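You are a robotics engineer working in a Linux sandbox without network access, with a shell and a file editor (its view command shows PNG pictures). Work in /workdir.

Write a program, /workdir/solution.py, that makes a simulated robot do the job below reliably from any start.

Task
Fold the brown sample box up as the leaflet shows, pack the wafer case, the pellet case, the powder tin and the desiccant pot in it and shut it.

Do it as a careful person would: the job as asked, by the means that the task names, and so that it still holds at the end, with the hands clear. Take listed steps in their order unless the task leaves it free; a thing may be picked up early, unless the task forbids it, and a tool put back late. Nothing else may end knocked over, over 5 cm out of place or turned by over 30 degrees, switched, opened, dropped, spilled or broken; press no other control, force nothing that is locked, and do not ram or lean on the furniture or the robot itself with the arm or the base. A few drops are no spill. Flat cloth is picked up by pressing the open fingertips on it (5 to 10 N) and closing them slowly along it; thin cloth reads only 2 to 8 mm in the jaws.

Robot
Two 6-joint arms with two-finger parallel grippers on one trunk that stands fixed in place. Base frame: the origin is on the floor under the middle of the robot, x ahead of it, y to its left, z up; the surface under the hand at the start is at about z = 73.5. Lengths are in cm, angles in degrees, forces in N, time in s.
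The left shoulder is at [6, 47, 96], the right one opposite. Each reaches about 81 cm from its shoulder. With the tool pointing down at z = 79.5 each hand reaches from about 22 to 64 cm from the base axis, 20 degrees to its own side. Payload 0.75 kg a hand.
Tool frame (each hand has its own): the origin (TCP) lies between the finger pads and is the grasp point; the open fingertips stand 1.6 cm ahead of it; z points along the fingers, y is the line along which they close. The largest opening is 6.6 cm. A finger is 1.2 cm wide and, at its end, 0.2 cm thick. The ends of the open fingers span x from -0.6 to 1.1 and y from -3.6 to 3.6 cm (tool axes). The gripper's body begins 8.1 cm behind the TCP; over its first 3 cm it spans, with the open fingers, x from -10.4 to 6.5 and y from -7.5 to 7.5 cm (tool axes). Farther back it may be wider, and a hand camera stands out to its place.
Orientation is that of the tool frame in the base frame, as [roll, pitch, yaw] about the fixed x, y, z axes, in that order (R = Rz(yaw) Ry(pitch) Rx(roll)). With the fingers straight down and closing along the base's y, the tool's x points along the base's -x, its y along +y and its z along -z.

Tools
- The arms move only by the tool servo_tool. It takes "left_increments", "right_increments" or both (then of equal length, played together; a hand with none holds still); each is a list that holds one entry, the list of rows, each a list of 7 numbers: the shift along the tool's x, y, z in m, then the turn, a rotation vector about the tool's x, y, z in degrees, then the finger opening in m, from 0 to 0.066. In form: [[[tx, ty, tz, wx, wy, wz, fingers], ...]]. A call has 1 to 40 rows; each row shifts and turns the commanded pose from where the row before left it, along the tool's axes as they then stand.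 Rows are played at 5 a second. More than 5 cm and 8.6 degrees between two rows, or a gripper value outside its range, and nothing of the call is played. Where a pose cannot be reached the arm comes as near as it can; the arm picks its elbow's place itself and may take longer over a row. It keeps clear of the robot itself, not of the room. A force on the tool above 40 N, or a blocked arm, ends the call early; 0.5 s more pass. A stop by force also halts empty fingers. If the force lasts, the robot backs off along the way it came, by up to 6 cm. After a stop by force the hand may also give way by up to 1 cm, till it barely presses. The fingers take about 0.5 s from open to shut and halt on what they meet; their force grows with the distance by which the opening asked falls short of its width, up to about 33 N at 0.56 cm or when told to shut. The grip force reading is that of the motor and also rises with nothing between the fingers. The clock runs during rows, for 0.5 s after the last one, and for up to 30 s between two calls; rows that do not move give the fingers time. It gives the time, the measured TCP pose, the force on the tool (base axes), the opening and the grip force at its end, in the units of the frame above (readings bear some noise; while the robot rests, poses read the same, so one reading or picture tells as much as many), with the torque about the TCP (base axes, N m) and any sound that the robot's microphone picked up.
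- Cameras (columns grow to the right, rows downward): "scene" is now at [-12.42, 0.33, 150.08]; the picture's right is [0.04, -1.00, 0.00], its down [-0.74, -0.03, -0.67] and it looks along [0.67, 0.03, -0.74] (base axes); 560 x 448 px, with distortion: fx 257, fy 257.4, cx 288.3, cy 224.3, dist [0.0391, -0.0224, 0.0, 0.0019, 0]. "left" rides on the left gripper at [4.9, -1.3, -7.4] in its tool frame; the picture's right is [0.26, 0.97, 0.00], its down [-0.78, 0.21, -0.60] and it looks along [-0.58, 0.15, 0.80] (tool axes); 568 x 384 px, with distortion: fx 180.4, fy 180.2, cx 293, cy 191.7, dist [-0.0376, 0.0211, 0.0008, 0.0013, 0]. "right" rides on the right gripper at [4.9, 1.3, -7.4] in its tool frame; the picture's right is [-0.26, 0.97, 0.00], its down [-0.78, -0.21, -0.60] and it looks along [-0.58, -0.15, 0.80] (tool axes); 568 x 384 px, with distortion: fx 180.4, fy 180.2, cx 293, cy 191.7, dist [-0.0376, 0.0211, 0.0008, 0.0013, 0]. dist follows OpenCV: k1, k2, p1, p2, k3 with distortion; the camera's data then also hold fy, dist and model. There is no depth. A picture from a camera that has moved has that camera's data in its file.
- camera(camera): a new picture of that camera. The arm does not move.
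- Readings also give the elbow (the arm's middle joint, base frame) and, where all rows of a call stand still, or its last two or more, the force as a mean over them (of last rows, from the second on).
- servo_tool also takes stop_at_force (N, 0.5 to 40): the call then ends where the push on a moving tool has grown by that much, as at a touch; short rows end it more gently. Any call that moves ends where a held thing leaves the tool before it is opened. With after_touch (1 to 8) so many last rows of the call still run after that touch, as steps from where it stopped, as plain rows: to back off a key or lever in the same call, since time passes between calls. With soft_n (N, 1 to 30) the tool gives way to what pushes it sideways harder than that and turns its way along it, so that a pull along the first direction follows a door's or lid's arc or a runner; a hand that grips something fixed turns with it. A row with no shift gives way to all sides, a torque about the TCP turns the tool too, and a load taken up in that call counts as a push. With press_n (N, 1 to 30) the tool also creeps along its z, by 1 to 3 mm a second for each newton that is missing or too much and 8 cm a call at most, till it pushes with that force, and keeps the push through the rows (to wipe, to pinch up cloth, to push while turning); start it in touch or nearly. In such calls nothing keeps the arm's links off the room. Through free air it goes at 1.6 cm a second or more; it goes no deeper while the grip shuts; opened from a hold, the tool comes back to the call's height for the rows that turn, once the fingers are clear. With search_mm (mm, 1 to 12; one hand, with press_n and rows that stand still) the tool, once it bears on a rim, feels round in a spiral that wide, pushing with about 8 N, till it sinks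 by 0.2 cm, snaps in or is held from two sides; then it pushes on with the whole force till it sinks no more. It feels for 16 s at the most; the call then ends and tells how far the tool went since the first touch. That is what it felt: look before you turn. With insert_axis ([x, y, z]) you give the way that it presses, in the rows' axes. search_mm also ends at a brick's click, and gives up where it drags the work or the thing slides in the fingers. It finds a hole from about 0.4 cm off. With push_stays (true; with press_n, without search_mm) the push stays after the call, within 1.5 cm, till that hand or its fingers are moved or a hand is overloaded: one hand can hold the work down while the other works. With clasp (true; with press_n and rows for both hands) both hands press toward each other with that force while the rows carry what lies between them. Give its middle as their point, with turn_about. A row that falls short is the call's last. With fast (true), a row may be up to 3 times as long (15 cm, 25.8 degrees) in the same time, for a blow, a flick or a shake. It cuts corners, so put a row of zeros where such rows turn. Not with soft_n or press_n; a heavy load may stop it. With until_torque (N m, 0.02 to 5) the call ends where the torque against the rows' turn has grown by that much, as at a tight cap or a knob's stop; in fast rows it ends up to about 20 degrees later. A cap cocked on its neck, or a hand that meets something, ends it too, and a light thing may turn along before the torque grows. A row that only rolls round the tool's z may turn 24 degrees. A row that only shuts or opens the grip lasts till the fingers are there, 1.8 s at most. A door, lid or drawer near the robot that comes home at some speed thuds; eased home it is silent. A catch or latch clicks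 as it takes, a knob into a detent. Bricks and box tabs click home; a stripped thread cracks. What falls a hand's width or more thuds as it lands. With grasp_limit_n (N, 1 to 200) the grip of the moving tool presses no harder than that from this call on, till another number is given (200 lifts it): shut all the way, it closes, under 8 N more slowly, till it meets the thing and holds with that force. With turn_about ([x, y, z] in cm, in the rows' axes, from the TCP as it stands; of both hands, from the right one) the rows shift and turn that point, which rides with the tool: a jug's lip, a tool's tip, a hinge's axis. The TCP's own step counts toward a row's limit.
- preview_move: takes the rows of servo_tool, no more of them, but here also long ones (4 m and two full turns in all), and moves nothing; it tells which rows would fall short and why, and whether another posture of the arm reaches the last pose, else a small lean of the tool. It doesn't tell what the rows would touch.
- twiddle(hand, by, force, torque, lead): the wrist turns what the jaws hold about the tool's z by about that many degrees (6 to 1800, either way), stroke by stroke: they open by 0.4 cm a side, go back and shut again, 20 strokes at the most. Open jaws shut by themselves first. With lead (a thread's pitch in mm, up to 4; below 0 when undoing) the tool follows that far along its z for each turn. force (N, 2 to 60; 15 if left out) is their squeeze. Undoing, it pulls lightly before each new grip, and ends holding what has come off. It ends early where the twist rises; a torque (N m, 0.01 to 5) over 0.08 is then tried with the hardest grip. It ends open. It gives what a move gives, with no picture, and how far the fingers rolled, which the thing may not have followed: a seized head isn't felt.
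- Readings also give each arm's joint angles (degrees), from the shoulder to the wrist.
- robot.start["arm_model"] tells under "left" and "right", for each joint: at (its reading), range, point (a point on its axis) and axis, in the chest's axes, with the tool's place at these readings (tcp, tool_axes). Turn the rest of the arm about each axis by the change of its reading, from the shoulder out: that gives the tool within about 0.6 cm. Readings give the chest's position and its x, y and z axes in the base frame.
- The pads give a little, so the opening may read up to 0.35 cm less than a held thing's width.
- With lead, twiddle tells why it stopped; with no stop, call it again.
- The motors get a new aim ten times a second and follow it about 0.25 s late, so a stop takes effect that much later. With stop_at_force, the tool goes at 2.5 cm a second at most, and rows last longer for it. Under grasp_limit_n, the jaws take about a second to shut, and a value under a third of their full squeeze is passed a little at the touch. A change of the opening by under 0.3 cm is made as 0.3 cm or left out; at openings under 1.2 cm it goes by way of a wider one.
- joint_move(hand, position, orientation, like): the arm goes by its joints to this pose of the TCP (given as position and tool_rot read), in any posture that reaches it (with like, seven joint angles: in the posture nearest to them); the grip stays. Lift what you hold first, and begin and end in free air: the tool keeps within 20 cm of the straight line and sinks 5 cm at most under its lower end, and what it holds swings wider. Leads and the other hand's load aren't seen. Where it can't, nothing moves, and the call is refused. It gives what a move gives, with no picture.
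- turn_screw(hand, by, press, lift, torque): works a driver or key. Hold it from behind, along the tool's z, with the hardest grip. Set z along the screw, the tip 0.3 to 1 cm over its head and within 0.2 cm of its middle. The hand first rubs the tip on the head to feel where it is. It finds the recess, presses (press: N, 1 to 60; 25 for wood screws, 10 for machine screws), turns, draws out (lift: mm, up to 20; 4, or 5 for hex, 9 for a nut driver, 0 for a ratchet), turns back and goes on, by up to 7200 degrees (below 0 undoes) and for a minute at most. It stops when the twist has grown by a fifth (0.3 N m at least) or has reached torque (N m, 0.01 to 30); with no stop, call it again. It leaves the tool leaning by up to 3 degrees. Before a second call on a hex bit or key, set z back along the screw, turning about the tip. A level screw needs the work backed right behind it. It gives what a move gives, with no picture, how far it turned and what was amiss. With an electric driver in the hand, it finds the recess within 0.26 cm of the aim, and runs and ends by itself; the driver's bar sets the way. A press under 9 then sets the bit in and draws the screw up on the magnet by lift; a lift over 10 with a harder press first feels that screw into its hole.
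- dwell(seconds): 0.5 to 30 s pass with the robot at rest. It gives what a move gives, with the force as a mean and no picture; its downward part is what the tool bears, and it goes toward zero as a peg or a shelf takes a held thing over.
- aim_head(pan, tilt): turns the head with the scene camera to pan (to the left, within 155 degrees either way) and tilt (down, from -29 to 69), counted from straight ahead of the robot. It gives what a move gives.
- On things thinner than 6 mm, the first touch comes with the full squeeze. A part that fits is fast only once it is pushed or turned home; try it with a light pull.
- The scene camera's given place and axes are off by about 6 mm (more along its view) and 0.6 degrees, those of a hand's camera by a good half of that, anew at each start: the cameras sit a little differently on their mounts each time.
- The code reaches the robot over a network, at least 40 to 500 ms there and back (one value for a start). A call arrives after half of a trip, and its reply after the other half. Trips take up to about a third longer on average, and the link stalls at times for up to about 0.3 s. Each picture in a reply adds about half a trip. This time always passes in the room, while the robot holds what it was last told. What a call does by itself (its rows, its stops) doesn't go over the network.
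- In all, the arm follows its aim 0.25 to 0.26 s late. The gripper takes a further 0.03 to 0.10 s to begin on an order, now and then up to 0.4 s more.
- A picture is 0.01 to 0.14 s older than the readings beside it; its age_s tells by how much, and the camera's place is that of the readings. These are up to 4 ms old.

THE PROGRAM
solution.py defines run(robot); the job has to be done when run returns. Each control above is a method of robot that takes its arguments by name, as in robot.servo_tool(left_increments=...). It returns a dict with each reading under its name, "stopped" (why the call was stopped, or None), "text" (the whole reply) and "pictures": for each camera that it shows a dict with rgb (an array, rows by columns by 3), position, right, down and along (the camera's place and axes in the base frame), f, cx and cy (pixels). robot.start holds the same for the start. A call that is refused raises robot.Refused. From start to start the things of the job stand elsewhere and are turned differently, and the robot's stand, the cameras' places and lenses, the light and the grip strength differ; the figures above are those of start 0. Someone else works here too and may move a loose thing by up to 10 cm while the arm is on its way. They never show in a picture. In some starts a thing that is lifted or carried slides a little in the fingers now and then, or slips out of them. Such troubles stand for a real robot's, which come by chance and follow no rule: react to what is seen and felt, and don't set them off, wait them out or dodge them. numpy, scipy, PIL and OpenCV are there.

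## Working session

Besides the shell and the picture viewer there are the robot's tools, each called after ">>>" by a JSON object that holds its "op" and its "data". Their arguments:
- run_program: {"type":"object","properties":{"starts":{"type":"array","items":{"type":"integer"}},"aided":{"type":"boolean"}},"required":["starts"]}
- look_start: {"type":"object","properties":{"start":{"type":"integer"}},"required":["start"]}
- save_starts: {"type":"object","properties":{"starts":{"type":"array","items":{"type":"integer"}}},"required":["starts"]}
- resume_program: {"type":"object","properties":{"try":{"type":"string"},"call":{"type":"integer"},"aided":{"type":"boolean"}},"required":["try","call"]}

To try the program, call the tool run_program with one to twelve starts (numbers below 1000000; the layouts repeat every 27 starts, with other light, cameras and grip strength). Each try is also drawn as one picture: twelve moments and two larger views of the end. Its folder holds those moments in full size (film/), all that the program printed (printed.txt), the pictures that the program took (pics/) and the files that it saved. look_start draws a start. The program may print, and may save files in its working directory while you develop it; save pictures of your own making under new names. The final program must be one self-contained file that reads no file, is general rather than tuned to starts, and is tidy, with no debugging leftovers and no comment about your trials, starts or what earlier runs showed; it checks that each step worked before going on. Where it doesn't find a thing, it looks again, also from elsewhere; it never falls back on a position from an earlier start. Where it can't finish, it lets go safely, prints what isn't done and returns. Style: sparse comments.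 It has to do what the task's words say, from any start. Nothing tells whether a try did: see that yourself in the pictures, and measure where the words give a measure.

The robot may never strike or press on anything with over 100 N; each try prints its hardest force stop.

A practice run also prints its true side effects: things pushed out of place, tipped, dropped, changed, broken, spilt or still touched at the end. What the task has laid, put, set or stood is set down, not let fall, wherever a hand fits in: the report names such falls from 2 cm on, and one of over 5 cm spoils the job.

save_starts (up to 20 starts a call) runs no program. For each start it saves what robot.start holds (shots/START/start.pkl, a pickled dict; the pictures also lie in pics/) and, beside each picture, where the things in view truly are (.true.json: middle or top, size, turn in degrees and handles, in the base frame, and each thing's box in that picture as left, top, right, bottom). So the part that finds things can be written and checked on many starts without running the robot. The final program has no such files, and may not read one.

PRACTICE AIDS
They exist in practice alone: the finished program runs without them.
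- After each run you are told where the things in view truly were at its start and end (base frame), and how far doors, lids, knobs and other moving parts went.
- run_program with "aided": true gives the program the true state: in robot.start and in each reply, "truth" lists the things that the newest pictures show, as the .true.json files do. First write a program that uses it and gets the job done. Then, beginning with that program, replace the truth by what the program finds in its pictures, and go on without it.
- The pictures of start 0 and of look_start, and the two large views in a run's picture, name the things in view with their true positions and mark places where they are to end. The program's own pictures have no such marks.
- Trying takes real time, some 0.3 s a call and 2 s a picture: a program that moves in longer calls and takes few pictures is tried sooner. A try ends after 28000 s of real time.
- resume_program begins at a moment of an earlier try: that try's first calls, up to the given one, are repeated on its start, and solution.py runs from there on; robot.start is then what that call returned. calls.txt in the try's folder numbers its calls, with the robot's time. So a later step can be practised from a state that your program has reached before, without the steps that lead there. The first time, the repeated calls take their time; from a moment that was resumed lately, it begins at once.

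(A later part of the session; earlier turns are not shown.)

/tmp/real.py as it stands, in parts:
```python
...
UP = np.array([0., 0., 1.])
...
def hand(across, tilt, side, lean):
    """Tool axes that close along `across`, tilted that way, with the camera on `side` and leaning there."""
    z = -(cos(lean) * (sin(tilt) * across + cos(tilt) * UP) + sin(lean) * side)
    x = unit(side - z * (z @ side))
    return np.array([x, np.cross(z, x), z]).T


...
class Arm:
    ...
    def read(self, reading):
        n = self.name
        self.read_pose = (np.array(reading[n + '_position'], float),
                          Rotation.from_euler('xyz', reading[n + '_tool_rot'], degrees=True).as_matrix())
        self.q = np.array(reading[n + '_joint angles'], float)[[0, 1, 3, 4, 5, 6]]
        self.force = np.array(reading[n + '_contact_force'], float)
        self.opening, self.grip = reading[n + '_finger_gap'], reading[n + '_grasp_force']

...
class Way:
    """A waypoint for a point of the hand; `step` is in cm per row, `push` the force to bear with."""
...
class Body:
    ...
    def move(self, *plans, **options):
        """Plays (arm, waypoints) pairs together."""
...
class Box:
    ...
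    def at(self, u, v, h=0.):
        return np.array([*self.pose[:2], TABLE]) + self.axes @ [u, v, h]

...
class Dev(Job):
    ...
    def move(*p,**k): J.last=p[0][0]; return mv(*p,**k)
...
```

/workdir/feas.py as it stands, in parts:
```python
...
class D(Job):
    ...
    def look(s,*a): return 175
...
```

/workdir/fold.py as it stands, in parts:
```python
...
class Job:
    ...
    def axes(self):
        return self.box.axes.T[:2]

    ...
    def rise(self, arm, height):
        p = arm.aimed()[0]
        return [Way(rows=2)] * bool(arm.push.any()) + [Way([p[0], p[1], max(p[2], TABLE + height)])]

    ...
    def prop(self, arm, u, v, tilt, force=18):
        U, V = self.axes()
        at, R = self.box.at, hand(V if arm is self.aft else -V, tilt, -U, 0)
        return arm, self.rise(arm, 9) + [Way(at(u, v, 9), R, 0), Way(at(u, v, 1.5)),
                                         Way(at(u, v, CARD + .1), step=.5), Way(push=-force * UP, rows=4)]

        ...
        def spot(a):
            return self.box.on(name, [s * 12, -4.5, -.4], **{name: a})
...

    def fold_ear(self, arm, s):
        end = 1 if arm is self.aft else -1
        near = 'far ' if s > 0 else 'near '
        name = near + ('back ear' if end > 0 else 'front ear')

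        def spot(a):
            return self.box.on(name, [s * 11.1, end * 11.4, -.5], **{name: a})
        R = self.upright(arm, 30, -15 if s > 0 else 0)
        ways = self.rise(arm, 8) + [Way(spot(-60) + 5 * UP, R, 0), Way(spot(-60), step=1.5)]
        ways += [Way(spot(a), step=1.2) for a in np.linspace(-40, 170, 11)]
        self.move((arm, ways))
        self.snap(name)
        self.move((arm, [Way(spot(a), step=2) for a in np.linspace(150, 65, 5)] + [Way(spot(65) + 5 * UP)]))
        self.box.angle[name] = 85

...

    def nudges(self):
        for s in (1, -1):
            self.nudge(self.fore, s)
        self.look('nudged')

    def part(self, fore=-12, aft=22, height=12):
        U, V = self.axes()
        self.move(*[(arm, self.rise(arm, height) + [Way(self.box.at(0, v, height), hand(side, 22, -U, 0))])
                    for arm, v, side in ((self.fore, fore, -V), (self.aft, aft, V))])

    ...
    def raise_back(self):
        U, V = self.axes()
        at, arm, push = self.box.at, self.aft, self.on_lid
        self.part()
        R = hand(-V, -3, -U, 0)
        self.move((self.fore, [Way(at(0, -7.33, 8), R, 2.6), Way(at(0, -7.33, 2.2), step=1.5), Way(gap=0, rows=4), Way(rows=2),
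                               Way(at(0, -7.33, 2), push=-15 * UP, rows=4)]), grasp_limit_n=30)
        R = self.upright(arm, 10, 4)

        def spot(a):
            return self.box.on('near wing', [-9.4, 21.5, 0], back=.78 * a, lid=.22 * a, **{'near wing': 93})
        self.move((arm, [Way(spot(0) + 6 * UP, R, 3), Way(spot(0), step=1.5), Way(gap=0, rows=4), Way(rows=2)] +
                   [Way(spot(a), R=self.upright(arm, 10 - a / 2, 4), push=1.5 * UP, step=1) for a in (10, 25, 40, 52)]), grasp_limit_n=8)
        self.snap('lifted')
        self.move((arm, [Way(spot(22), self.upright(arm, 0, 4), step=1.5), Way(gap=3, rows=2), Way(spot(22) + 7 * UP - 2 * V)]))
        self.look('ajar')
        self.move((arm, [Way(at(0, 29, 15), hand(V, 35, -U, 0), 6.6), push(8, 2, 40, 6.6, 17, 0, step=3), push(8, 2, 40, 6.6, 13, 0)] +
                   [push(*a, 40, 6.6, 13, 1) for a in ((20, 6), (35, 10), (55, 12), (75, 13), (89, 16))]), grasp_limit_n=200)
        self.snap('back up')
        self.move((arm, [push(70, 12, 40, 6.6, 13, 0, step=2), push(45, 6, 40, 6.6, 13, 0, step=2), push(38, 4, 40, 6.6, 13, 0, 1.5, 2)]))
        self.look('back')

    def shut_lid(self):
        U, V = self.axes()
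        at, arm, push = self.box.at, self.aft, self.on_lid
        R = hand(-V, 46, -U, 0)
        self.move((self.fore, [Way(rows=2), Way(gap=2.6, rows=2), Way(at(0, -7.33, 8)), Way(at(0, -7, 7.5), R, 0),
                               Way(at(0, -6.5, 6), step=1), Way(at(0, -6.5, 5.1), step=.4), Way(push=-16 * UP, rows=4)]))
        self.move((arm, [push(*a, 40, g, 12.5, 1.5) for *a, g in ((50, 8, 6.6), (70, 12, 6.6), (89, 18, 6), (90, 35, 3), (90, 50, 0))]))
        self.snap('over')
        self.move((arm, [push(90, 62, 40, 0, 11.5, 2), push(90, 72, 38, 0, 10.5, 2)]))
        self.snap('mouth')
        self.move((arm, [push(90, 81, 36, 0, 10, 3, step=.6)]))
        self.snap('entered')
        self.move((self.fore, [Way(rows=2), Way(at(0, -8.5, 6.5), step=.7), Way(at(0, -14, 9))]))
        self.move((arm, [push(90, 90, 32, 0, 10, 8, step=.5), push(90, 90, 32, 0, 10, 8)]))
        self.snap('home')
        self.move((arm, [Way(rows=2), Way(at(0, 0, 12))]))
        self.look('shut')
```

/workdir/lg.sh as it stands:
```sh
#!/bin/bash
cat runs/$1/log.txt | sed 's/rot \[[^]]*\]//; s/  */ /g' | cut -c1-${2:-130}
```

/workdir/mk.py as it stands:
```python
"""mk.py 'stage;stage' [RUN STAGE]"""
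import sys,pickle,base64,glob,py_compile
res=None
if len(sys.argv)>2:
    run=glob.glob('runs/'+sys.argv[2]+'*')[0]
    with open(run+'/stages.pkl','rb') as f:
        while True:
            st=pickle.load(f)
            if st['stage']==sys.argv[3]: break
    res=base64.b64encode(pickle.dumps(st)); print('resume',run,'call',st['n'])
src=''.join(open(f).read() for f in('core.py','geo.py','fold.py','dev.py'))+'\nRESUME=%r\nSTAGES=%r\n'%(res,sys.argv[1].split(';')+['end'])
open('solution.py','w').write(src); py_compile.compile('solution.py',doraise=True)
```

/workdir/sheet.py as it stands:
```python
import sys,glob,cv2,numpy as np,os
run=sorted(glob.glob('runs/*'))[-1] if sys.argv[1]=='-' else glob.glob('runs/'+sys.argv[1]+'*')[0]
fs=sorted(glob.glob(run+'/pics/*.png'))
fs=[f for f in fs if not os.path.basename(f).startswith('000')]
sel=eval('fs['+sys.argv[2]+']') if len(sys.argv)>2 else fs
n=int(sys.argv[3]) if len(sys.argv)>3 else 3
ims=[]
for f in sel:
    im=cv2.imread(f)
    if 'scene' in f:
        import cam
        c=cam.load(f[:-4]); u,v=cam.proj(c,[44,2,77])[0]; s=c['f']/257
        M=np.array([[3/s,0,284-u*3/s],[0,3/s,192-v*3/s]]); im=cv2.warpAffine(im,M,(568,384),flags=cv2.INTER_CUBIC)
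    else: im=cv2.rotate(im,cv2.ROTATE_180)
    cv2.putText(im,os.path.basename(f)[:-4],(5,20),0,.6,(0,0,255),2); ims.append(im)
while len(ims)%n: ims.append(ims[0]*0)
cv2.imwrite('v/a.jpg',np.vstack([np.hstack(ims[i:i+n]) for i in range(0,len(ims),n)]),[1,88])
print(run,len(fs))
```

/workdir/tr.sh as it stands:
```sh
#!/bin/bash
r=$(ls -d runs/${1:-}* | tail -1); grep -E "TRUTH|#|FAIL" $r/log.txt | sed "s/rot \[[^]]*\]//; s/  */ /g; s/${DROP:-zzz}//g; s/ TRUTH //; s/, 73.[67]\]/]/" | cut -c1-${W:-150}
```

```bash
cd /workdir && python3 feas.py 'fold_wing(-1);fold_wing(1);fold_wing(0)' '(-8,0,8)' 'np.arange(39,47.1,2)' 'np.arange(-20,-9,2)' 1
```

```text
fold_wing(-1) -8 
          -20       -18       -16       -14       -12       -10
 39  2.0lbody  2.0lbody  2.0lbody  1.3  lq4  0.6  lq4 -0.1  lq4
 41  1.6  lq1  2.9  lq4  2.0  lq4  1.2  lq4  0.3  lq4 -0.4  lq4
 43 -1.7  lq1  1.8  lq1  1.9  lq4  1.0  lq4  0.2  lq4 -9.0 rfar
 45 -9.0 lfar -1.4  lq1  1.8  lq1  0.8  rq1 -9.0 rfar -9.0 rfar
 47 -9.0 lfar -9.0 lfar -1.7  lq1 -9.0 rfar -9.0 rfar -9.0 rfar
fold_wing(-1) 0 
          -20       -18       -16       -14       -12       -10
 39 -1.6lbody -1.6lbody -1.6lbody -1.6lbody -1.6lbody -1.6lbody
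 41  0.4lbody  0.4lbody  0.4lbody  0.4lbody  0.4lbody  0.4lbody
 43  2.4lbody  2.4lbody  2.4lbody  2.4lbody  1.5  rq1 -9.0 rfar
 45  1.0  lq1  3.2  lq1  3.4  rq1  1.6  rq1 -9.0 rfar -9.0 rfar
 47 -9.0 lfar  1.1  lq1  1.5  rq1 -9.0 rfar -9.0 rfar -9.0 rfar
fold_wing(-1) 8 
          -20       -18       -16       -14       -12       -10
 39 -4.8lbody -4.8lbody -4.8lbody -4.8lbody -4.8lbody -4.8lbody
 41 -2.8lbody -2.8lbody -2.8lbody -2.8lbody -2.8lbody -2.8lbody
 43 -0.8lbody -0.8lbody -0.8lbody -0.8lbody -0.8lbody -9.0 rfar
 45  1.2lbody  1.2lbody  1.2lbody  1.2lbody  0.1  rq1 -9.0 rfar
 47  2.1  lq1  3.2lbody  2.4  rq1  0.2  rq1 -9.0 rfar -9.0 rfar
fold_wing(-1) 3.4@(45,-16,0)rq1 3.2@(47,-18,8)lbody 3.2@(45,-18,0)lq1 2.9@(41,-18,-8)lq4 2.4@(47,-16,8)rq1
fold_wing(1) -8 
          -20       -18       -16       -14       -12       -10
 39 -9.0 lfar -9.0 lfar -9.0 lfar -9.0 lfar -9.0 lfar -9.0 lfar
 41 -9.0 lfar -9.0 lfar -9.0 lfar -9.0 lfar -9.0 lfar -9.0 lfar
 43 -9.0 lfar -9.0 lfar -9.0 lfar -9.0 lfar -9.0 lfar -9.0 lfar
 45 -9.0 lfar -9.0 lfar -9.0 lfar -9.0 lfar -9.0 lfar -9.0 lfar
 47 -9.0 lfar -9.0 lfar -9.0 lfar -9.0 lfar -9.0 lfar -9.0 lfar
fold_wing(1) 0 
          -20       -18       -16       -14       -12       -10
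 39 -9.0 lfar -9.0 lfar -0.2  lq1  1.4  lq1  2.6  lq1  3.5  lq1
 41 -9.0 lfar -9.0 lfar -9.0 lfar -2.2  lq1  0.1  lq1  1.4  lq1
 43 -9.0 lfar -9.0 lfar -9.0 lfar -9.0 lfar -9.0 lfar -2.4  lq1
 45 -9.0 lfar -9.0 lfar -9.0 lfar -9.0 lfar -9.0 lfar -9.0 lfar
 47 -9.0 lfar -9.0 lfar -9.0 lfar -9.0 lfar -9.0 lfar -9.0 lfar
fold_wing(1) 8 
          -20       -18       -16       -14       -12       -10
 39  1.3  lq1  3.4  lq1  4.9  lq1  6.2  lq1  7.1  lq1  6.6  rq1
 41 -9.0 lfar  1.3  lq1  3.3  lq1  4.8  lq1  5.8  lq1  5.7  rq1
 43 -9.0 lfar -9.0 lfar  1.1  lq1  3.1  lq1  4.3  lq1  4.7  rq1
 45 -9.0 lfar -9.0 lfar -9.0 lfar  0.5  lq1  2.4  lq1  3.3  lq1
 47 -9.0 lfar -9.0 lfar -9.0 lfar -9.0 lfar -0.5  lq1  1.0  lq1
fold_wing(1) 7.1@(39,-12,8)lq1 6.6@(39,-10,8)rq1 6.2@(39,-14,8)lq1 5.8@(41,-12,8)lq1 5.7@(41,-10,8)rq1
fold_wing(0) -8 
          -20       -18       -16       -14       -12       -10
 39  2.4  lq1  4.3  lq1  5.9  lq1  7.2  lq1  6.5  rq1  5.2  rq1
 41  0.5  lq1  3.0  lq1  4.7  lq1  6.2  lq1  5.4  rq1  4.0  rq1
 43 -9.0 lfar  1.2  lq1  3.4  lq1  5.0  lq1  4.2  rq1  2.5  rq1
 45 -9.0 lfar -2.8  lq1  1.6  lq1  3.6  lq1  2.7  rq1  0.5  rq1
 47 -9.0 lfar -9.0 lfar -1.5  lq1  1.8  lq1  0.6  rq1 -9.0 rfar
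fold_wing(0) 0 
          -20       -18       -16       -14       -12       -10
 39  3.9  lq1  5.6  lq1  5.8  lq4  5.9  lq4  5.9  lq4  5.6  rq1
 41  2.6  lq1  4.5  lq1  6.0  lq1  6.7  lq4  5.9  rq1  4.5  rq1
 43  0.8  lq1  3.2  lq1  4.9  lq1  6.0  rq1  4.8  rq1  3.2  rq1
 45 -9.0 lfar  1.5  lq1  3.6  lq1  4.8  rq1  3.4  rq1  1.4  rq1
 47 -9.0 lfar -1.4  lq1  2.0  lq1  3.4  rq1  1.6  rq1 -9.0 rfar
fold_wing(0) 8 
          -20       -18       -16       -14       -12       -10
 39  1.9  lq4  2.0  lq4  2.2  lq4  2.4  lq4  2.5  lq4  2.5  lq4
 41  2.6  lq4  2.7  lq4  2.8  lq4  3.1  lq4  3.3  lq4  3.3  lq4
 43  2.4  lq1  3.5  lq4  3.6  lq4  3.8  lq4  4.0  lq4  3.9  rq1
 45  0.5  lq1  3.1  lq1  4.4  lq4  4.5  lq4  4.1  rq1  2.4  rq1
 47 -9.0 lfar  1.4  lq1  3.5  lq1  4.1  rq1  2.5  rq1  0.2  rq1
fold_wing(0) 7.2@(39,-14,-8)lq1 6.7@(41,-14,0)lq4 6.5@(39,-12,-8)rq1 6.2@(41,-14,-8)lq1 6.0@(43,-14,0)rq1
```

```bash
cd /workdir && python3 mk.py 'shift(41.5,-12.5,8);fold_wing(1);shift(44.5,-16.5,0);fold_wing(-1);fold_wing(0);shift(42,-4,0);part();pack("wafer case");pack("pellet case");pack("powder tin");pack("desiccant pot");raise_back();shut_lid()' 029 'fold_wing(1)'
```

```text
resume runs/029_start10 call 98
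```

>>> {"op": "resume_program", "data": {"try": "029_start10", "call": 98, "aided": true}}

```text
start 10: the program ran to its end; ended at 557 s after 121 calls; force stops 0; side effects: none; picture: runs/030_start10/film.png
truly, at the start (base frame, cm): brown sample box middle [48.3, -6.6, 73.6], turned 1.0 degrees; wafer case middle [42.9, 32.0, 74.4], turned -160.0 degrees; brown sample box inside top [48.3, -6.5, 73.8], turned 1.0 degrees; pellet case middle [57.0, 41.1, 74.4], turned -23.0 degrees; powder tin middle [52.6, -29.8, 74.5], turned -125.0 degrees; desiccant pot middle [44.6, -43.2, 74.5], turned -157.0 degrees; brown sample box left side middle [37.7, -6.9, 73.6], turned to -0.0 degrees (shut 90.0, open 0.0); brown sample box left front ear middle [38.0, -17.1, 73.6], turned to -0.0 degrees (shut 90.0, open 0.0); brown sample box left lid wing middle [38.3, 13.1, 73.6], turned to 0.0 degrees (shut 90.0, open 0.0); brown sample box left back ear middle [37.5, 3.1, 73.6], turned to 0.0 degrees (shut 90.0, open 0.0); brown sample box front wall middle [48.5, -16.7, 73.6], turned to -0.0 degrees (shut 90.0, open 0.0); brown sample box lid middle [47.8, 13.0, 73.6], turned to 0.0 degrees (shut 90.0, open 0.0); brown sample box wall top middle [48.6, -19.5, 73.6], turned to -0.0 degrees (shut 90.0, open 0.0); brown sample box back wall middle [48.1, 3.4, 73.6], turned to -0.0 degrees (shut 90.0, open 0.0); brown sample box inner wall middle [48.7, -22.2, 73.6], turned to 0.0 degrees (shut 90.0, open 0.0); brown sample box lid flap middle [47.6, 22.1, 73.6], turned to 0.0 degrees (shut 90.0, open 0.0)
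truly, at the end (base frame, cm): brown sample box middle [41.9, -3.7, 73.6], turned 0.0 degrees; wafer case middle [38.8, -1.5, 74.7], turned 91.0 degrees; brown sample box inside top [41.9, -3.6, 73.8], turned 0.0 degrees; pellet case middle [44.7, -1.4, 74.7], turned -89.0 degrees; powder tin middle [38.9, -6.2, 74.8], turned -55.0 degrees; desiccant pot middle [44.8, -6.0, 74.8], turned -71.0 degrees; brown sample box wall top middle [42.0, -11.1, 78.5], turned to 85.7 degrees (shut 90.0, open 0.0); brown sample box front wall middle [42.0, -11.4, 76.1], turned to 89.4 degrees (shut 90.0, open 0.0); brown sample box inner wall middle [42.0, -10.7, 76.1], turned to 93.4 degrees (shut 90.0, open 0.0); brown sample box left front ear middle [36.8, -11.1, 76.0], turned to 89.6 degrees (shut 90.0, open 0.0); brown sample box left side middle [33.8, -3.8, 76.1], turned to 90.4 degrees (shut 90.0, open 0.0); brown sample box right side middle [50.1, -3.7, 76.1], turned to 89.1 degrees (shut 90.0, open 0.0); brown sample box left back ear middle [36.4, 3.7, 76.0], turned to 86.3 degrees (shut 90.0, open 0.0); brown sample box right back ear middle [47.4, 4.1, 76.1], turned to 80.7 degrees (shut 90.0, open 0.0); brown sample box back wall middle [41.8, 6.3, 73.9], turned to 6.5 degrees (shut 90.0, open 0.0); brown sample box lid middle [41.8, 15.7, 75.7], turned to 5.4 degrees (shut 90.0, open 0.0)
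truly, parts that move: brown sample box left side turns from 90 (shut) to 0 (open) degrees: -0 at the start, -0 to 91 on the way, 90.4 at the end; brown sample box left front ear turns from 90 (shut) to 0 (open) degrees: -0 at the start, -0 to 90 on the way, 89.6 at the end; brown sample box left lid wing turns from 90 (shut) to 0 (open) degrees: 0 at the start, 0 to 172 on the way, 92.1 at the end; brown sample box left back ear turns from 90 (shut) to 0 (open) degrees: 0 at the start, 0 to 87.1 on the way, 86.3 at the end; brown sample box front wall turns from 90 (shut) to 0 (open) degrees: -0 at the start, -0 to 90.5 on the way, 89.4 at the end; brown sample box lid turns from 90 (shut) to 0 (open) degrees: 0 at the start, -0.2 to 21 on the way, 5.4 at the end; brown sample box wall top turns from 90 (shut) to 0 (open) degrees: -0 at the start, -0 to 87.1 on the way, 85.7 at the end; brown sample box back wall turns from 90 (shut) to 0 (open) degrees: -0 at the start, -0.2 to 25.8 on the way, 6.5 at the end
```

```bash
cd /workdir && DROP='Lfear=[0-9]* \|Rfear=[0-9]* \|Lside=[0-9]* \|Rside=[0-9]* \|innerW=[0-9]*\|fW=[0-9]* ' ./tr.sh 030
```

```text
# STAGE shift(41.5,-12.5,8) call 98
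_shifted [41.1, -12.3] 5.0 0 Lbear=87 Rbear=80 Wtop=87 
_shifted [41.5, -12.7] 8.0 0 Lbear=87 Rbear=80 Wtop=87 
# STAGE fold_wing(1) call 106
pinched [41.1, -12.6] 9.0 0 Lbear=87 Rbear=80 Rwing=36 Wtop=87 
_started [41.0, -12.7] 9.0 0 Lbear=87 Rbear=80 Rwing=14 Wtop=87 
swept [41.2, -12.6] 10.0 0 Lbear=87 Rbear=80 Rwing=172 
_wing [41.2, -12.5] 10.0 0 Lbear=87 Rbear=80 Wtop=87 
# STAGE shift(44.5,-16.5,0) call 121
_shifted [45.2, -16.6] 3.0 0 Lbear=87 Rwing=95 Wtop=87 
_shifted [45.1, -16.5] 2.0 0 Lbear=87 Rwing=95 Wtop=87 
_shifted [44.9, -16.4] 1.0 0 Lbear=87 Rbear=80 Rwing=95 Wtop=87 
# STAGE fold_wing(-1) call 133
pinched [45.4, -16.6] 2.0 0 Lbear=87 Lwing=36 Rbear=80 Wtop=87 
_started [45.6, -16.6] 1.0 0 Lbear=87 Lwing=14 Rbear=80 Wtop=87 
swept [45.5, -16.7] 1.0 0 Lbear=87 Lwing=172 Rbear=80 Rwing=95 
_wing [45.5, -16.7] 1.0 0 Lbear=87 Rbear=80 Wtop=87 
# STAGE fold_wing(0) call 148
pinched [45.7, -18.1] 1.0 0 Lbear=87 Lwing=94 Rbear=80 Rwing=95 Wtop=87 flap=36
_started [45.7, -18.3] 1.0 0 Lbear=87 Lwing=94 Rbear=80 Wtop=87 flap=14 
swept [45.7, -18.4] 1.0 0 Lbear=87 Lwing=94 Rbear=80 Rwing=95 flap=172 
_wing [45.7, -18.4] 1.0 0 Lbear=87 Rbear=80 Wtop=87 flap=94 
# STAGE shift(42,-4,0) call 163
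_shifted [42.7, -5.2] 1.0 0 Lwing=94 Rwing=95 Wtop=87 flap=94 
_shifted [42.1, -3.9] 0.0 0 Lwing=94 Rwing=95 Wtop=87 flap=94 
# STAGE part() call 171
# STAGE pack("wafer case") call 172
picked [42.1, -3.9] 0.0 0 Lbear=86 Lwing=94 Rwing=95 Wtop=87 flap=94 
waf [43.1 31.7 85.4] pel [57. 41.1 74.4] pow [ 52.6 -29.8 74.5] des [ 44.6 -43.2 74.5]
_packed [42.0, -3.9] 0.0 0 Lbear=86 Lwing=94 Rbear=80 Rwing=95 Wtop=87 
waf [38.9 -1.6 74.7] pel [57. 41.1 74.4] pow [ 52.6 -29.8 74.5] des [ 44.6 -43.2 74.5]
# STAGE pack("pellet case") call 178
picked [42.0, -3.9] 0.0 0 Lbear=86 Rbear=80 Wtop=87 flap=94 
waf [38.9 -1.6 74.7] pel [57. 40.7 85.1] pow [ 52.6 -29.8 74.5] des [ 44.6 -43.2 74.5]
_packed [42.0, -3.9] 0.0 0 Lbear=86 Lwing=94 Rbear=80 Rwing=95 Wtop=87 
waf [38.9 -1.6 74.7] pel [44.8 -1.5 74.7] pow [ 52.6 -29.8 74.5] des [ 44.6 -43.2 74.5]
# STAGE pack("powder tin") call 184
picked [42.0, -3.9] 0.0 0 Lbear=86 Lwing=94 Rbear=80 Rwing=95 flap=94
waf [38.9 -1.6 74.7] pel [44.8 -1.5 74.7] pow [ 52.6 -29.7 85.3] des [ 44.6 -43.2 74.5]
_packed [42.0, -3.9] 0.0 0 Lbear=86 Lwing=94 Rbear=80 Rwing=95 Wtop=87 
waf [38.9 -1.6 74.7] pel [44.8 -1.5 74.7] pow [39. -6.3 74.8] des [ 44.6 -43.2 74.5]
# STAGE pack("desiccant pot") call 190
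picked [42.0, -3.9] 0.0 0 Lbear=86 Lwing=94 Rbear=80 Rwing=95 Wtop=87 flap=94
waf [38.9 -1.6 74.7] pel [44.8 -1.5 74.7] pow [39. -6.3 74.8] des [ 44.6 -43. 85.5]
_packed [42.0, -3.9] 0.0 0 Lbear=86 Lwing=94 Rbear=80 Rwing=95 Wtop=87 
waf [38.9 -1.6 74.7] pel [44.8 -1.5 74.7] pow [39. -6.3 74.8] des [44.9 -6.2 74.8]
# STAGE raise_back() call 196
lifted [42.0, -3.7, 74.3] 0.0 5 Lbear=86 Lwing=93 Wtop=87 bW=26 flap=94  lid=21
_ajar [42.0, -3.7] 0.0 0 Lbear=86 Lwing=92 Rbear=81 Wtop=87 flap=94  lid=3
back up [42.0, -3.7] 0.0 0 Lbear=86 Lwing=92 Rbear=81 Wtop=87 bW=7 
_back [42.0, -3.7] 0.0 0 Rwing=95 Wtop=87 flap=95  lid=6
# STAGE shut_lid() call 207
over [41.9, -3.7] 0.0 0 Lbear=86 Rbear=81 Wtop=86 bW=7  lid=6
mouth [41.9, -3.7] 0.0 0 Lbear=86 Rbear=81 Wtop=86 bW=7  lid=6
entered [41.9, -3.7] 0.0 0 Lbear=86 Rbear=81 Wtop=86 bW=7  lid=5
home [41.9, -3.7] 0.0 0 Lbear=86 Lwing=92 Rbear=81 Wtop=86 bW=6  lid=5
_shut [41.9, -3.7] 0.0 0 Lbear=86 Rbear=81 Wtop=86 bW=6  lid=5
waf [38.8 -1.5 74.7] pel [44.7 -1.4 74.7] pow [38.9 -6.2 74.8] des [44.8 -6. 74.8]
# STAGE end call 219
```

View /workdir/runs/030_start10/film.png

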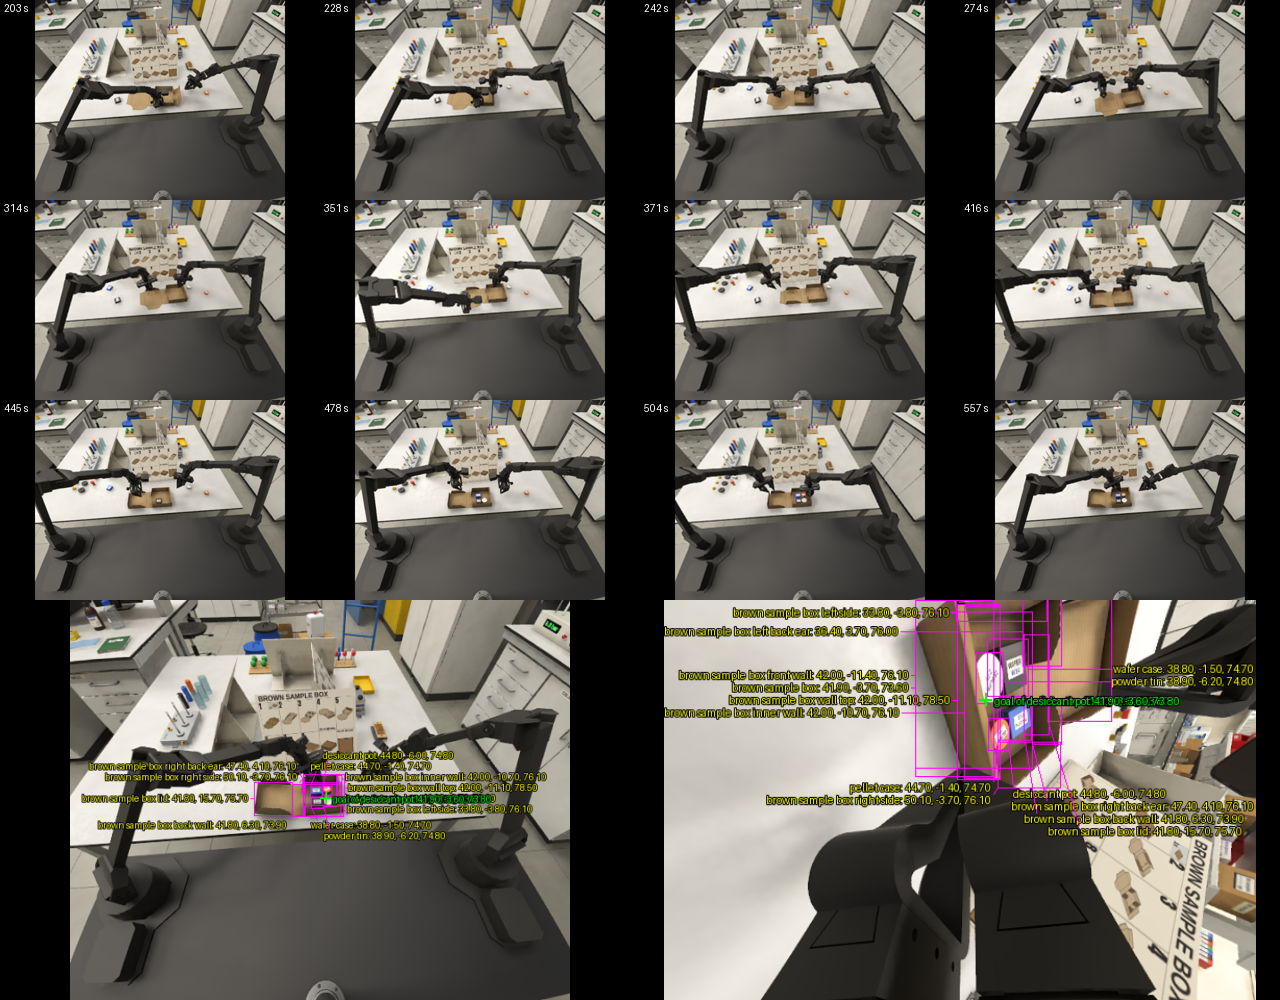

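```bash
cd /workdir && ./lg.sh 030_start10 150 | sed -n '/STAGE raise_back/,/STAGE shut/p' | grep -v TRUTH; ls runs/030_start10/pics/*.png | tail -12; python3 sheet.py 030 -9:-3 3
```

```text
# STAGE raise_back() call 196
498.9 r aim [ 42. -15.9 12. ] err [ 0.07 -0.03 -0. ] push [0. 0. 0.] F [ 8. 5. -2.] gap 4.29 0.1
498.9 l aim [42. 18.1 12. ] err [-0.1 -0.35 -0.08] push [0. 0. 0.] F [ 8. -4. -2.] gap 4.33 0.2
504.1 r aim [ 42. -11.23 2. ] err [-0.04 0.08 0.29] push [ 0. 0. -15.] F [-3. -3. 19.] gap 0.88 22.3
514.0 l aim [34.34 11.66 11.41] err [ 0.12 0.11 -0.11] push [0. 0. 2.] F [-6. 11. -2.] gap 0.26 8.4
517.5 l aim [34.34 14.11 13.47] err [-0.02 -0.29 -0.12] push [0. 0. 0.] F [ 0. -1. -4.] gap 2.97 0.1
526.9 l aim [42. -1.64 19.64] err [-0.3 6.59 -0.4 ] push [ 0. -1. -0.] F [-7. 4. 0.] gap 6.58 0.1
529.2 l aim [42. -1.64 19.64] err [-0.43 -0.43 -0.11] push [ 0. -1. -0.] F [-7. 7. -0.] gap 6.58 0.0
532.9 l aim [42. 15.99 12.58] err [-0.12 -0.37 0.24] push [0. 0. 0.] F [1. 0. 4.] gap 6.58 0.0
# STAGE shut_lid() call 207
runs/030_start10/pics/231_scene.png
runs/030_start10/pics/233_right.png
runs/030_start10/pics/236_right.png
runs/030_start10/pics/241_left.png
runs/030_start10/pics/243_left.png
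runs/030_start10/pics/246_left.png
runs/030_start10/pics/249_left.png
runs/030_start10/pics/252_left.png
runs/030_start10/pics/254_left.png
runs/030_start10/pics/256_left.png
runs/030_start10/pics/259_left.png
runs/030_start10/pics/261_left.png
runs/030_start10 41
```

View /workdir/v/a.jpg

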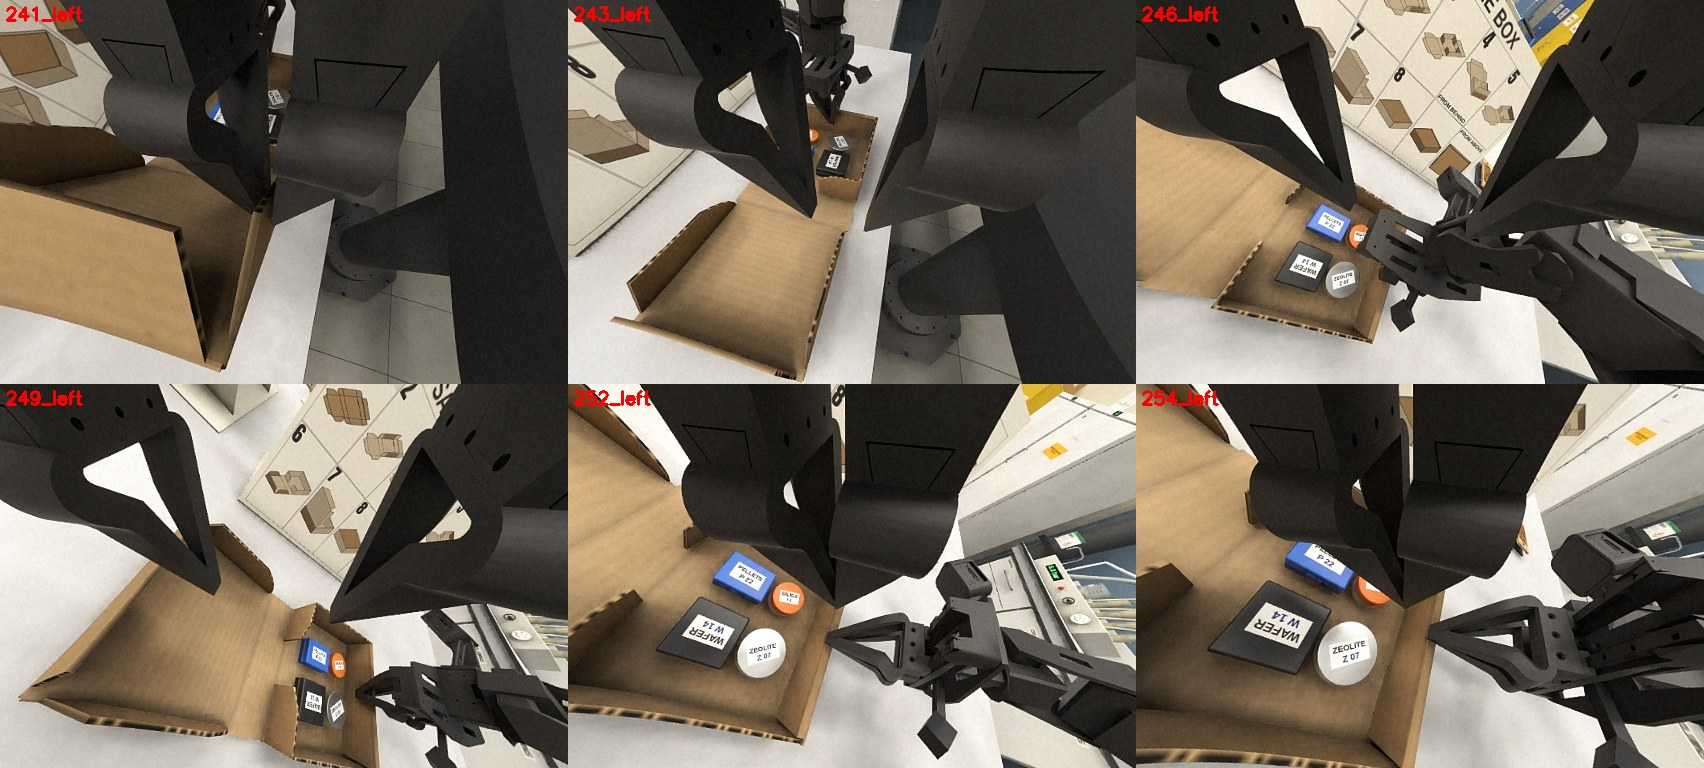

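```bash
cd /workdir && python3 - <<'E'
s=open('fold.py').read()
s=s.replace("def fold_ear(self, arm, s):","def fold_ear(self, arm, s, start=-60):")
s=s.replace("""[Way(spot(-60) + 5 * UP, R, 0), Way(spot(-60), step=1.5)]
        ways += [Way(spot(a), step=1.2) for a in np.linspace(-40, 170, 11)]""","""[Way(spot(start) + 5 * UP, R, 0), Way(spot(start), step=1.5)]
        ways += [Way(spot(a), step=1.2) for a in np.arange(170, start, -21)[::-1]]""")
s=s.replace("""    def nudges(self):""","""    def again(self):
        self.box.angle['far side'] = self.box.angle['near side'] = 90
        self.move(self.prop(self.fore, 0, -4, 22))
        self.fold_ear(self.aft, 1, 55)
        self.part()
        self.look('again')

    def nudges(self):""")
s=s.replace("""Way(at(0, -7.33, 2.2), step=1.5), Way(gap=0, rows=4), Way(rows=2),
                               Way(at(0, -7.33, 2), push=-15 * UP, rows=4)]""","""Way(at(0, -7.33, 3.6), step=1.5), Way(gap=0, rows=4), Way(rows=2),
                               Way(push=3 * V - 15 * UP, rows=4)]""")
s=s.replace("""push(8, 2, 40, 6.6, 17, 0, step=3), push(8, 2, 40, 6.6, 13, 0)] +
                   [push(*a, 40, 6.6, 13, 1) for a in ((20, 6), (35, 10), (55, 12), (75, 13), (89, 16))]), grasp_limit_n=200)""",
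"""push(2, 0, 42, 6.6, 17, 0, step=3), push(2, 0, 42, 6.6, 12.6, 0)] +
                   [push(*a, 42, 6.6, 12.6, 1) for a in ((8, 3), (20, 6), (35, 10), (55, 12), (75, 13), (89, 16))]), grasp_limit_n=200)""")
open('fold.py','w').write(s)
E
python3 mk.py 'again();raise_back();shut_lid()'
J=1 MF=.8 python3 sim.py 10 42,-4,0 'st(90,90,front=90,top=90,inner=90,near_back_ear=86,far_back_ear=80,far_wing=94,near_wing=94,flap=94)' | sed 's/[LR]fear=[0-9]* //g; s/[LR]side=[0-9]* //g; s/fW=[0-9]* //; s/innerW=[0-9]*//; s/Wtop=[0-9]* //' | cut -c1-140
python3 mk.py 'again();pack("wafer case");pack("pellet case");pack("powder tin");pack("desiccant pot");raise_back();shut_lid()' 030 'pack("wafer case")'
```

```text
   TRUTH  [42.0, -4.0, 73.6] 0.0 0 Lbear=86 Lwing=94 Rbear=80 Rwing=94 flap=94 
# STAGE again() call 0
4.1 r #  HITS {'CLICK': 0} aim [42.   -8.    0.35] err [-0.26  0.65  0.5 ] rot [ 0.5 -0.2  0.1] push [  0.   0. -18.] F [-2.  1. 29.] gap -0
10.8 l #  HITS {'~bracket-rails': 0.0} aim [48.9  -0.65  3.12] err [-0.21  0.06 -0.27] rot [ 0.3  0.4 -0.1] push [0. 0. 0.] F [-22.  22.   5
   TRUTH far back ear [41.8, -5.0, 73.8] -0.7 2 Lbear=84 Lwing=89 Rbear=167 Rwing=89 bW=-2 flap=89 
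12.9 l #  HITS {'~bracket-rails': 1.2} aim [46.6   5.49  8.12] err [0. 0. 0.] rot [-0. -0.  0.] push [0. 0. 0.] F [-3.  3. -9.] gap 0.0 0.0
   TRUTH _again [41.8, -5.3, 73.6] 0.1 0 Lbear=83 Lwing=89 Rbear=87 Rwing=89 flap=89 
# STAGE raise_back() call 6
   TRUTH lifted [41.8, -5.3, 73.8] -0.6 2 Lbear=83 Lwing=90 Rbear=85 Rwing=89 bW=34 flap=89  lid=17
   TRUTH _ajar [41.5, -5.3, 73.6] -0.1 0 Lbear=83 Lwing=90 Rbear=85 Rwing=89 bW=9 flap=89  lid=2
   TRUTH back up [41.2, -5.1, 73.8] 0.1 1 Lbear=88 Lwing=89 Rbear=88 Rwing=89 bW=80 flap=89  lid=28
   TRUTH _back [41.1, -5.1, 73.6] 0.1 0 Lbear=85 Lwing=89 Rbear=88 Rwing=89 bW=37 flap=89  lid=9
# STAGE shut_lid() call 17
   TRUTH over [41.7, -5.5, 73.6] 0.5 0 Lbear=89 Lwing=89 Rbear=89 Rwing=88 bW=82 flap=89  lid=58
   TRUTH mouth [41.8, -5.6, 73.6] 0.4 0 Lbear=89 Lwing=88 Rbear=89 Rwing=88 bW=88 flap=92  lid=67
   TRUTH entered [41.8, -5.6, 73.6] 0.4 0 Lbear=89 Lwing=88 Rbear=89 Rwing=88 bW=86 flap=106  lid=77
   TRUTH home [41.6, -4.5, 73.6] 0.4 0 Lbear=89 Lwing=89 Rbear=89 Rwing=89 bW=88 flap=92  lid=94
   TRUTH _shut [41.8, -4.6, 73.6] 0.6 0 Lbear=89 Lwing=89 Rbear=89 Rwing=89 bW=87 flap=92  lid=85
   TRUTH
# STAGE end call 29
END 66.7999999999549
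resume runs/030_start10 call 172
```

```bash
cd /workdir && python3 - <<'E'
s=open('fold.py').read()
s=s.replace("""        self.move(self.prop(self.fore, 0, -4, 22))
        self.fold_ear""","""        self.lean_on_ridge()
        self.fold_ear""")
s=s.replace("""    def again(self):""","""    def lean_on_ridge(self):
        U, V = self.axes()
        at = self.box.at
        self.move((self.fore, self.rise(self.fore, 8) + [
            Way(at(0, -7, 7.5), hand(-V, 46, -U, 0), 0), Way(at(0, -6.5, 6), step=1), Way(at(0, -6.5, 5.1), step=.4),
            Way(push=2 * V - 16 * UP, rows=4)]))

    def again(self):""")
old=s[s.index("        R = hand(-V, 46, -U, 0)\n"):s.index("        self.move((arm, [push(*a, 40, g, 12.5, 1.5)")]
s=s.replace(old,"""        self.move((self.fore, [Way(rows=2), Way(gap=2.6, rows=2)]))
        self.lean_on_ridge()
""")
open('fold.py','w').write(s)
E
python3 mk.py 'again();raise_back();shut_lid()'
J=1 MF=.8 python3 sim.py 10 42,-4,0 'st(90,90,front=90,top=90,inner=90,near_back_ear=86,far_back_ear=80,far_wing=94,near_wing=94,flap=94)' | sed 's/[LR]fear=[0-9]* //g; s/[LR]side=[0-9]* //g; s/fW=[0-9]* //; s/innerW=[0-9]*//; s/Wtop=[0-9]* //' | cut -c1-140
python3 mk.py 'again();pack("wafer case");pack("pellet case");pack("powder tin");pack("desiccant pot");raise_back();shut_lid()' 030 'pack("wafer case")'
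```

```text
   TRUTH  [42.0, -4.0, 73.6] 0.0 0 Lbear=86 Lwing=94 Rbear=80 Rwing=94 flap=94 
# STAGE again() call 0
4.1 r #  HITS {'CLICK': 0} aim [ 42.  -10.5   5.1] err [-0.1   0.06 -0.07] rot [-0.1 -0.1  0.2] push [  0.   2. -16.] F [ 2. -1. 23.] gap -0
   TRUTH far back ear [42.1, -4.1, 73.7] -0.7 0 Lbear=84 Lwing=89 Rbear=168 Rwing=89 flap=89 
   TRUTH _again [42.1, -4.2, 73.6] -0.6 0 Lbear=83 Lwing=89 Rbear=87 Rwing=89 flap=89 
# STAGE raise_back() call 6
   TRUTH lifted [42.1, -4.2, 73.8] -1.3 2 Lbear=83 Lwing=90 Rbear=85 Rwing=89 bW=34 flap=89  lid=17
   TRUTH _ajar [41.8, -4.2, 73.6] -0.8 0 Lbear=83 Lwing=90 Rbear=85 Rwing=89 bW=9 flap=89  lid=2
   TRUTH back up [41.5, -4.0, 73.8] -0.6 1 Lbear=88 Lwing=89 Rbear=88 Rwing=89 bW=79 flap=89  lid=28
   TRUTH _back [41.4, -4.0, 73.6] -0.6 0 Lbear=85 Lwing=89 Rbear=88 Rwing=89 bW=36 flap=89  lid=9
# STAGE shut_lid() call 17
   TRUTH over [42.1, -4.4, 73.6] -0.4 0 Lbear=89 Lwing=88 Rbear=89 Rwing=88 bW=82 flap=89  lid=58
   TRUTH mouth [42.1, -4.4, 73.6] -0.4 0 Lbear=89 Lwing=88 Rbear=89 Rwing=88 bW=88 flap=93  lid=67
   TRUTH entered [42.1, -4.4, 73.6] -0.4 0 Lbear=89 Lwing=88 Rbear=89 Rwing=88 bW=86 flap=107  lid=76
   TRUTH home [42.0, -3.3, 73.6] -0.3 0 Lbear=89 Lwing=89 Rbear=89 Rwing=89 bW=88 flap=92  lid=94
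   TRUTH _shut [42.2, -3.4, 73.6] -0.1 0 Lbear=89 Lwing=89 Rbear=89 Rwing=89 bW=87 flap=92  lid=85
   TRUTH
# STAGE end call 30
END 67.49999999995825
resume runs/030_start10 call 172
```

>>> {"op": "resume_program", "data": {"try": "030_start10", "call": 172, "aided": true}}

```text
start 10: the program ran to its end; ended at 576 s after 54 calls; force stops 0; side effects: courier box lid is still touched; picture: runs/031_start10/film.png
truly, at the start (base frame, cm): brown sample box middle [48.3, -6.6, 73.6], turned 1.0 degrees; wafer case middle [42.9, 32.0, 74.4], turned -160.0 degrees; brown sample box inside top [48.3, -6.5, 73.8], turned 1.0 degrees; pellet case middle [57.0, 41.1, 74.4], turned -23.0 degrees; powder tin middle [52.6, -29.8, 74.5], turned -125.0 degrees; desiccant pot middle [44.6, -43.2, 74.5], turned -157.0 degrees; brown sample box left side middle [37.7, -6.9, 73.6], turned to -0.0 degrees (shut 90.0, open 0.0); brown sample box left front ear middle [38.0, -17.1, 73.6], turned to -0.0 degrees (shut 90.0, open 0.0); brown sample box left lid wing middle [38.3, 13.1, 73.6], turned to 0.0 degrees (shut 90.0, open 0.0); brown sample box left back ear middle [37.5, 3.1, 73.6], turned to 0.0 degrees (shut 90.0, open 0.0); brown sample box front wall middle [48.5, -16.7, 73.6], turned to -0.0 degrees (shut 90.0, open 0.0); brown sample box lid middle [47.8, 13.0, 73.6], turned to 0.0 degrees (shut 90.0, open 0.0); brown sample box wall top middle [48.6, -19.5, 73.6], turned to -0.0 degrees (shut 90.0, open 0.0); brown sample box back wall middle [48.1, 3.4, 73.6], turned to -0.0 degrees (shut 90.0, open 0.0); brown sample box inner wall middle [48.7, -22.2, 73.6], turned to 0.0 degrees (shut 90.0, open 0.0); brown sample box lid flap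 middle [47.6, 22.1, 73.6], turned to 0.0 degrees (shut 90.0, open 0.0)
truly, at the end (base frame, cm): brown sample box middle [42.0, -3.6, 73.6], turned 0.0 degrees; wafer case middle [38.9, -1.3, 74.7], turned 91.0 degrees; brown sample box inside top [42.0, -3.4, 73.8], turned 0.0 degrees; pellet case middle [44.7, -1.0, 74.7], turned -90.0 degrees; powder tin middle [39.0, -6.2, 74.8], turned -56.0 degrees; desiccant pot middle [45.1, -5.9, 74.8], turned -72.0 degrees; brown sample box lid middle [42.0, -1.1, 82.6], turned to 61.9 degrees (shut 90.0, open 0.0); brown sample box lid flap middle [42.0, -7.9, 85.2], turned to 94.6 degrees (shut 90.0, open 0.0); brown sample box right lid wing middle [49.5, -2.4, 81.3], turned to 94.9 degrees (shut 90.0, open 0.0); brown sample box left lid wing middle [34.4, -2.4, 81.3], turned to 93.1 degrees (shut 90.0, open 0.0); brown sample box wall top middle [42.0, -11.0, 78.5], turned to 86.7 degrees (shut 90.0, open 0.0); brown sample box front wall middle [42.0, -11.3, 76.1], turned to 89.4 degrees (shut 90.0, open 0.0); brown sample box inner wall middle [42.0, -10.6, 76.1], turned to 92.4 degrees (shut 90.0, open 0.0); brown sample box back wall middle [41.9, 4.4, 76.0], turned to 82.0 degrees (shut 90.0, open 0.0); brown sample box right side middle [50.1, -3.6, 76.1], turned to 89.6 degrees (shut 90.0, open 0.0); brown sample box left side middle [33.8, -3.6, 76.1], turned to 90.4 degrees (shut 90.0, open 0.0)
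truly, parts that move: brown sample box left side turns from 90 (shut) to 0 (open) degrees: -0 at the start, -0 to 90.7 on the way, 90.4 at the end; brown sample box left front ear turns from 90 (shut) to 0 (open) degrees: -0 at the start, -0 to 90 on the way, 89.6 at the end; brown sample box left lid wing turns from 90 (shut) to 0 (open) degrees: 0 at the start, 0 to 172 on the way, 93.1 at the end; brown sample box left back ear turns from 90 (shut) to 0 (open) degrees: 0 at the start, 0 to 86.9 on the way, 86.8 at the end; brown sample box front wall turns from 90 (shut) to 0 (open) degrees: -0 at the start, -0 to 90.5 on the way, 89.4 at the end; brown sample box lid turns from 90 (shut) to 0 (open) degrees: 0 at the start, -1.1 to 92.6 on the way, 61.9 at the end; brown sample box wall top turns from 90 (shut) to 0 (open) degrees: -0 at the start, -0 to 87.1 on the way, 86.7 at the end; brown sample box back wall turns from 90 (shut) to 0 (open) degrees: -0 at the start, -0.2 to 90.5 on the way, 82 at the end
```

```bash
cd /workdir && ./lg.sh 031_start10 150 | sed -n '/STAGE raise_back/,$p' | sed 's/[LR]fear=[0-9]* //g; s/[LR]side=[0-9]* //g; s/fW=[0-9]* //; s/innerW=[0-9]*//; s/Wtop=[0-9]* //; s/TRUTH//'; ./tr.sh 031 | head -3; python3 sheet.py 031 -6: 3
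```

```text
# STAGE raise_back() call 202
517.1 r aim [ 42.1 -15.9 12. ] err [0.09 0. 0.07] push [0. 0. 0.] F [ 9. 4. -2.] gap 4.27 0.2
517.1 l aim [42.1 18.1 12. ] err [-0.07 -0.39 -0.11] push [0. 0. 0.] F [ 8. -4. -2.] gap 4.33 0.1
522.1 r aim [ 42.1 -11.23 3.6 ] err [-0.18 0.09 0.06] push [ 0. 3. -15.] F [-0. -3. 16.] gap 0.88 21.8
531.7 l aim [34.44 11.66 11.41] err [ 0.08 -0.03 -0.05] push [0. 0. 2.] F [-7. 8. -3.] gap 0.26 8.6
  lifted [42.0, -3.6, 73.9] 0.0 2 Lbear=87 Lwing=92 bW=42 flap=94  lid=5
535.3 l aim [34.44 14.11 13.47] err [-0.01 -0.2 -0.15] push [0. 0. 0.] F [ 1. -0. -4.] gap 2.97 0.0
  _ajar [42.0, -3.6, 73.6] 0.0 0 Lbear=87 Lwing=93 Rbear=88 flap=94 
544.7 l aim [42. -1.36 19.34] err [-0.12 10.55 -1.61] push [ 0. -1. -0.] F [-5. 4. -1.] gap 6.6 0.4
547.7 l aim [42. -1.36 19.34] err [-0.1 -0.09 -0.28] push [ 0. -1. -0.] F [-7. 8. -0.] gap 6.6 0.8
  back up [42.0, -3.6, 73.6] 0.0 0 Lwing=93 Rwing=95 bW=90 flap=94  lid=14
551.5 l aim [42. 16.09 12.58] err [-0.03 -0.34 0.04] push [0. 0. 0.] F [ 0. -0. 3.] gap 6.58 0.0
  _back [42.0, -3.6, 73.6] 0.0 0 Lwing=93 Rwing=95 flap=94 
# STAGE shut_lid() call 213
554.0 r aim [ 42.1 -11.23 3.6 ] err [-0.15 -0.01 0.08] push [0. 0. 0.] F [ 1. 0. -3.] gap 2.6 0.0
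558.4 r aim [ 42. -10.1 5.1] err [-0.24 -0.23 -0.34] push [ 0. 2. -16.] F [ 4. 2. 13.] gap 0.0 16.9
564.3 l aim [42. -5.38 13.12] err [-0.22 -0.4 -0.22] push [ 0. -1. -1.] F [-5. 8. 2.] gap 0.0 17.2
  over [42.0, -3.6, 73.6] 0.0 0 Lwing=93 Rwing=95 bW=90 flap=94  lid=51
566.7 l aim [42. -5.88 8.38] err [-0.24 -0.47 0.04] push [ 0. -1. -2.] F [-6. 7. 4.] gap 0.0 16.9
  mouth [42.0, -3.6, 73.6] 0.0 0 Lwing=93 Rwing=95 bW=90 flap=99  lid=72
568.6 l aim [42. -5.81 6.71] err [-0.28 -0.2 -0.58] push [ 0. -0. -3.] F [-7. 8. 2.] gap 0.0 17.8
  entered [42.0, -3.6, 73.6] 0.0 0 Lwing=93 Rwing=95 bW=89 flap=100  lid=84
571.5 r aim [ 42. -17.6 9. ] err [-0.13 -0.05 0.25] push [0. 0. 0.] F [ 6. 3. -5.] gap 0.0 16.5
573.4 l aim [42. -5.97 5.15] err [-0.28 0.04 -0.67] push [ 0. -0. -8.] F [-7. 8. 7.] gap 0.0 17.6
  home [42.0, -3.6, 73.6] 0.0 0 Lwing=93 Rwing=95 bW=90 flap=96  lid=93
575.7 l aim [42. -3.6 12. ] err [-0.22 -0.17 -0.89] push [0. 0. 0.] F [ 8. -10. -3.] gap 0.0 17.6
  _shut [42.0, -3.6, 73.6] 0.0 0 Lwing=93 Rwing=95 bW=82 flap=95  lid=62
  waf [38.9 -1.3 74.7] pel [44.7 -1. 74.7] pow [39. -6.2 74.8] des [45.1 -5.9 74.8]
# STAGE end call 226
# STAGE again() call 172
far back ear [42.1, -3.9] 0.0 0 Lbear=86 Lfear=90 Lside=90 Rbear=162 Rside=89 Rwing=95 Wtop=87 fW=89 innerW=92
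_again [42.1, -3.9] 0.0 0 Lfear=90 Lwing=94 Rside=89 Rwing=95 Wtop=87 fW=89 flap=94 innerW=92
runs/031_start10 23
```

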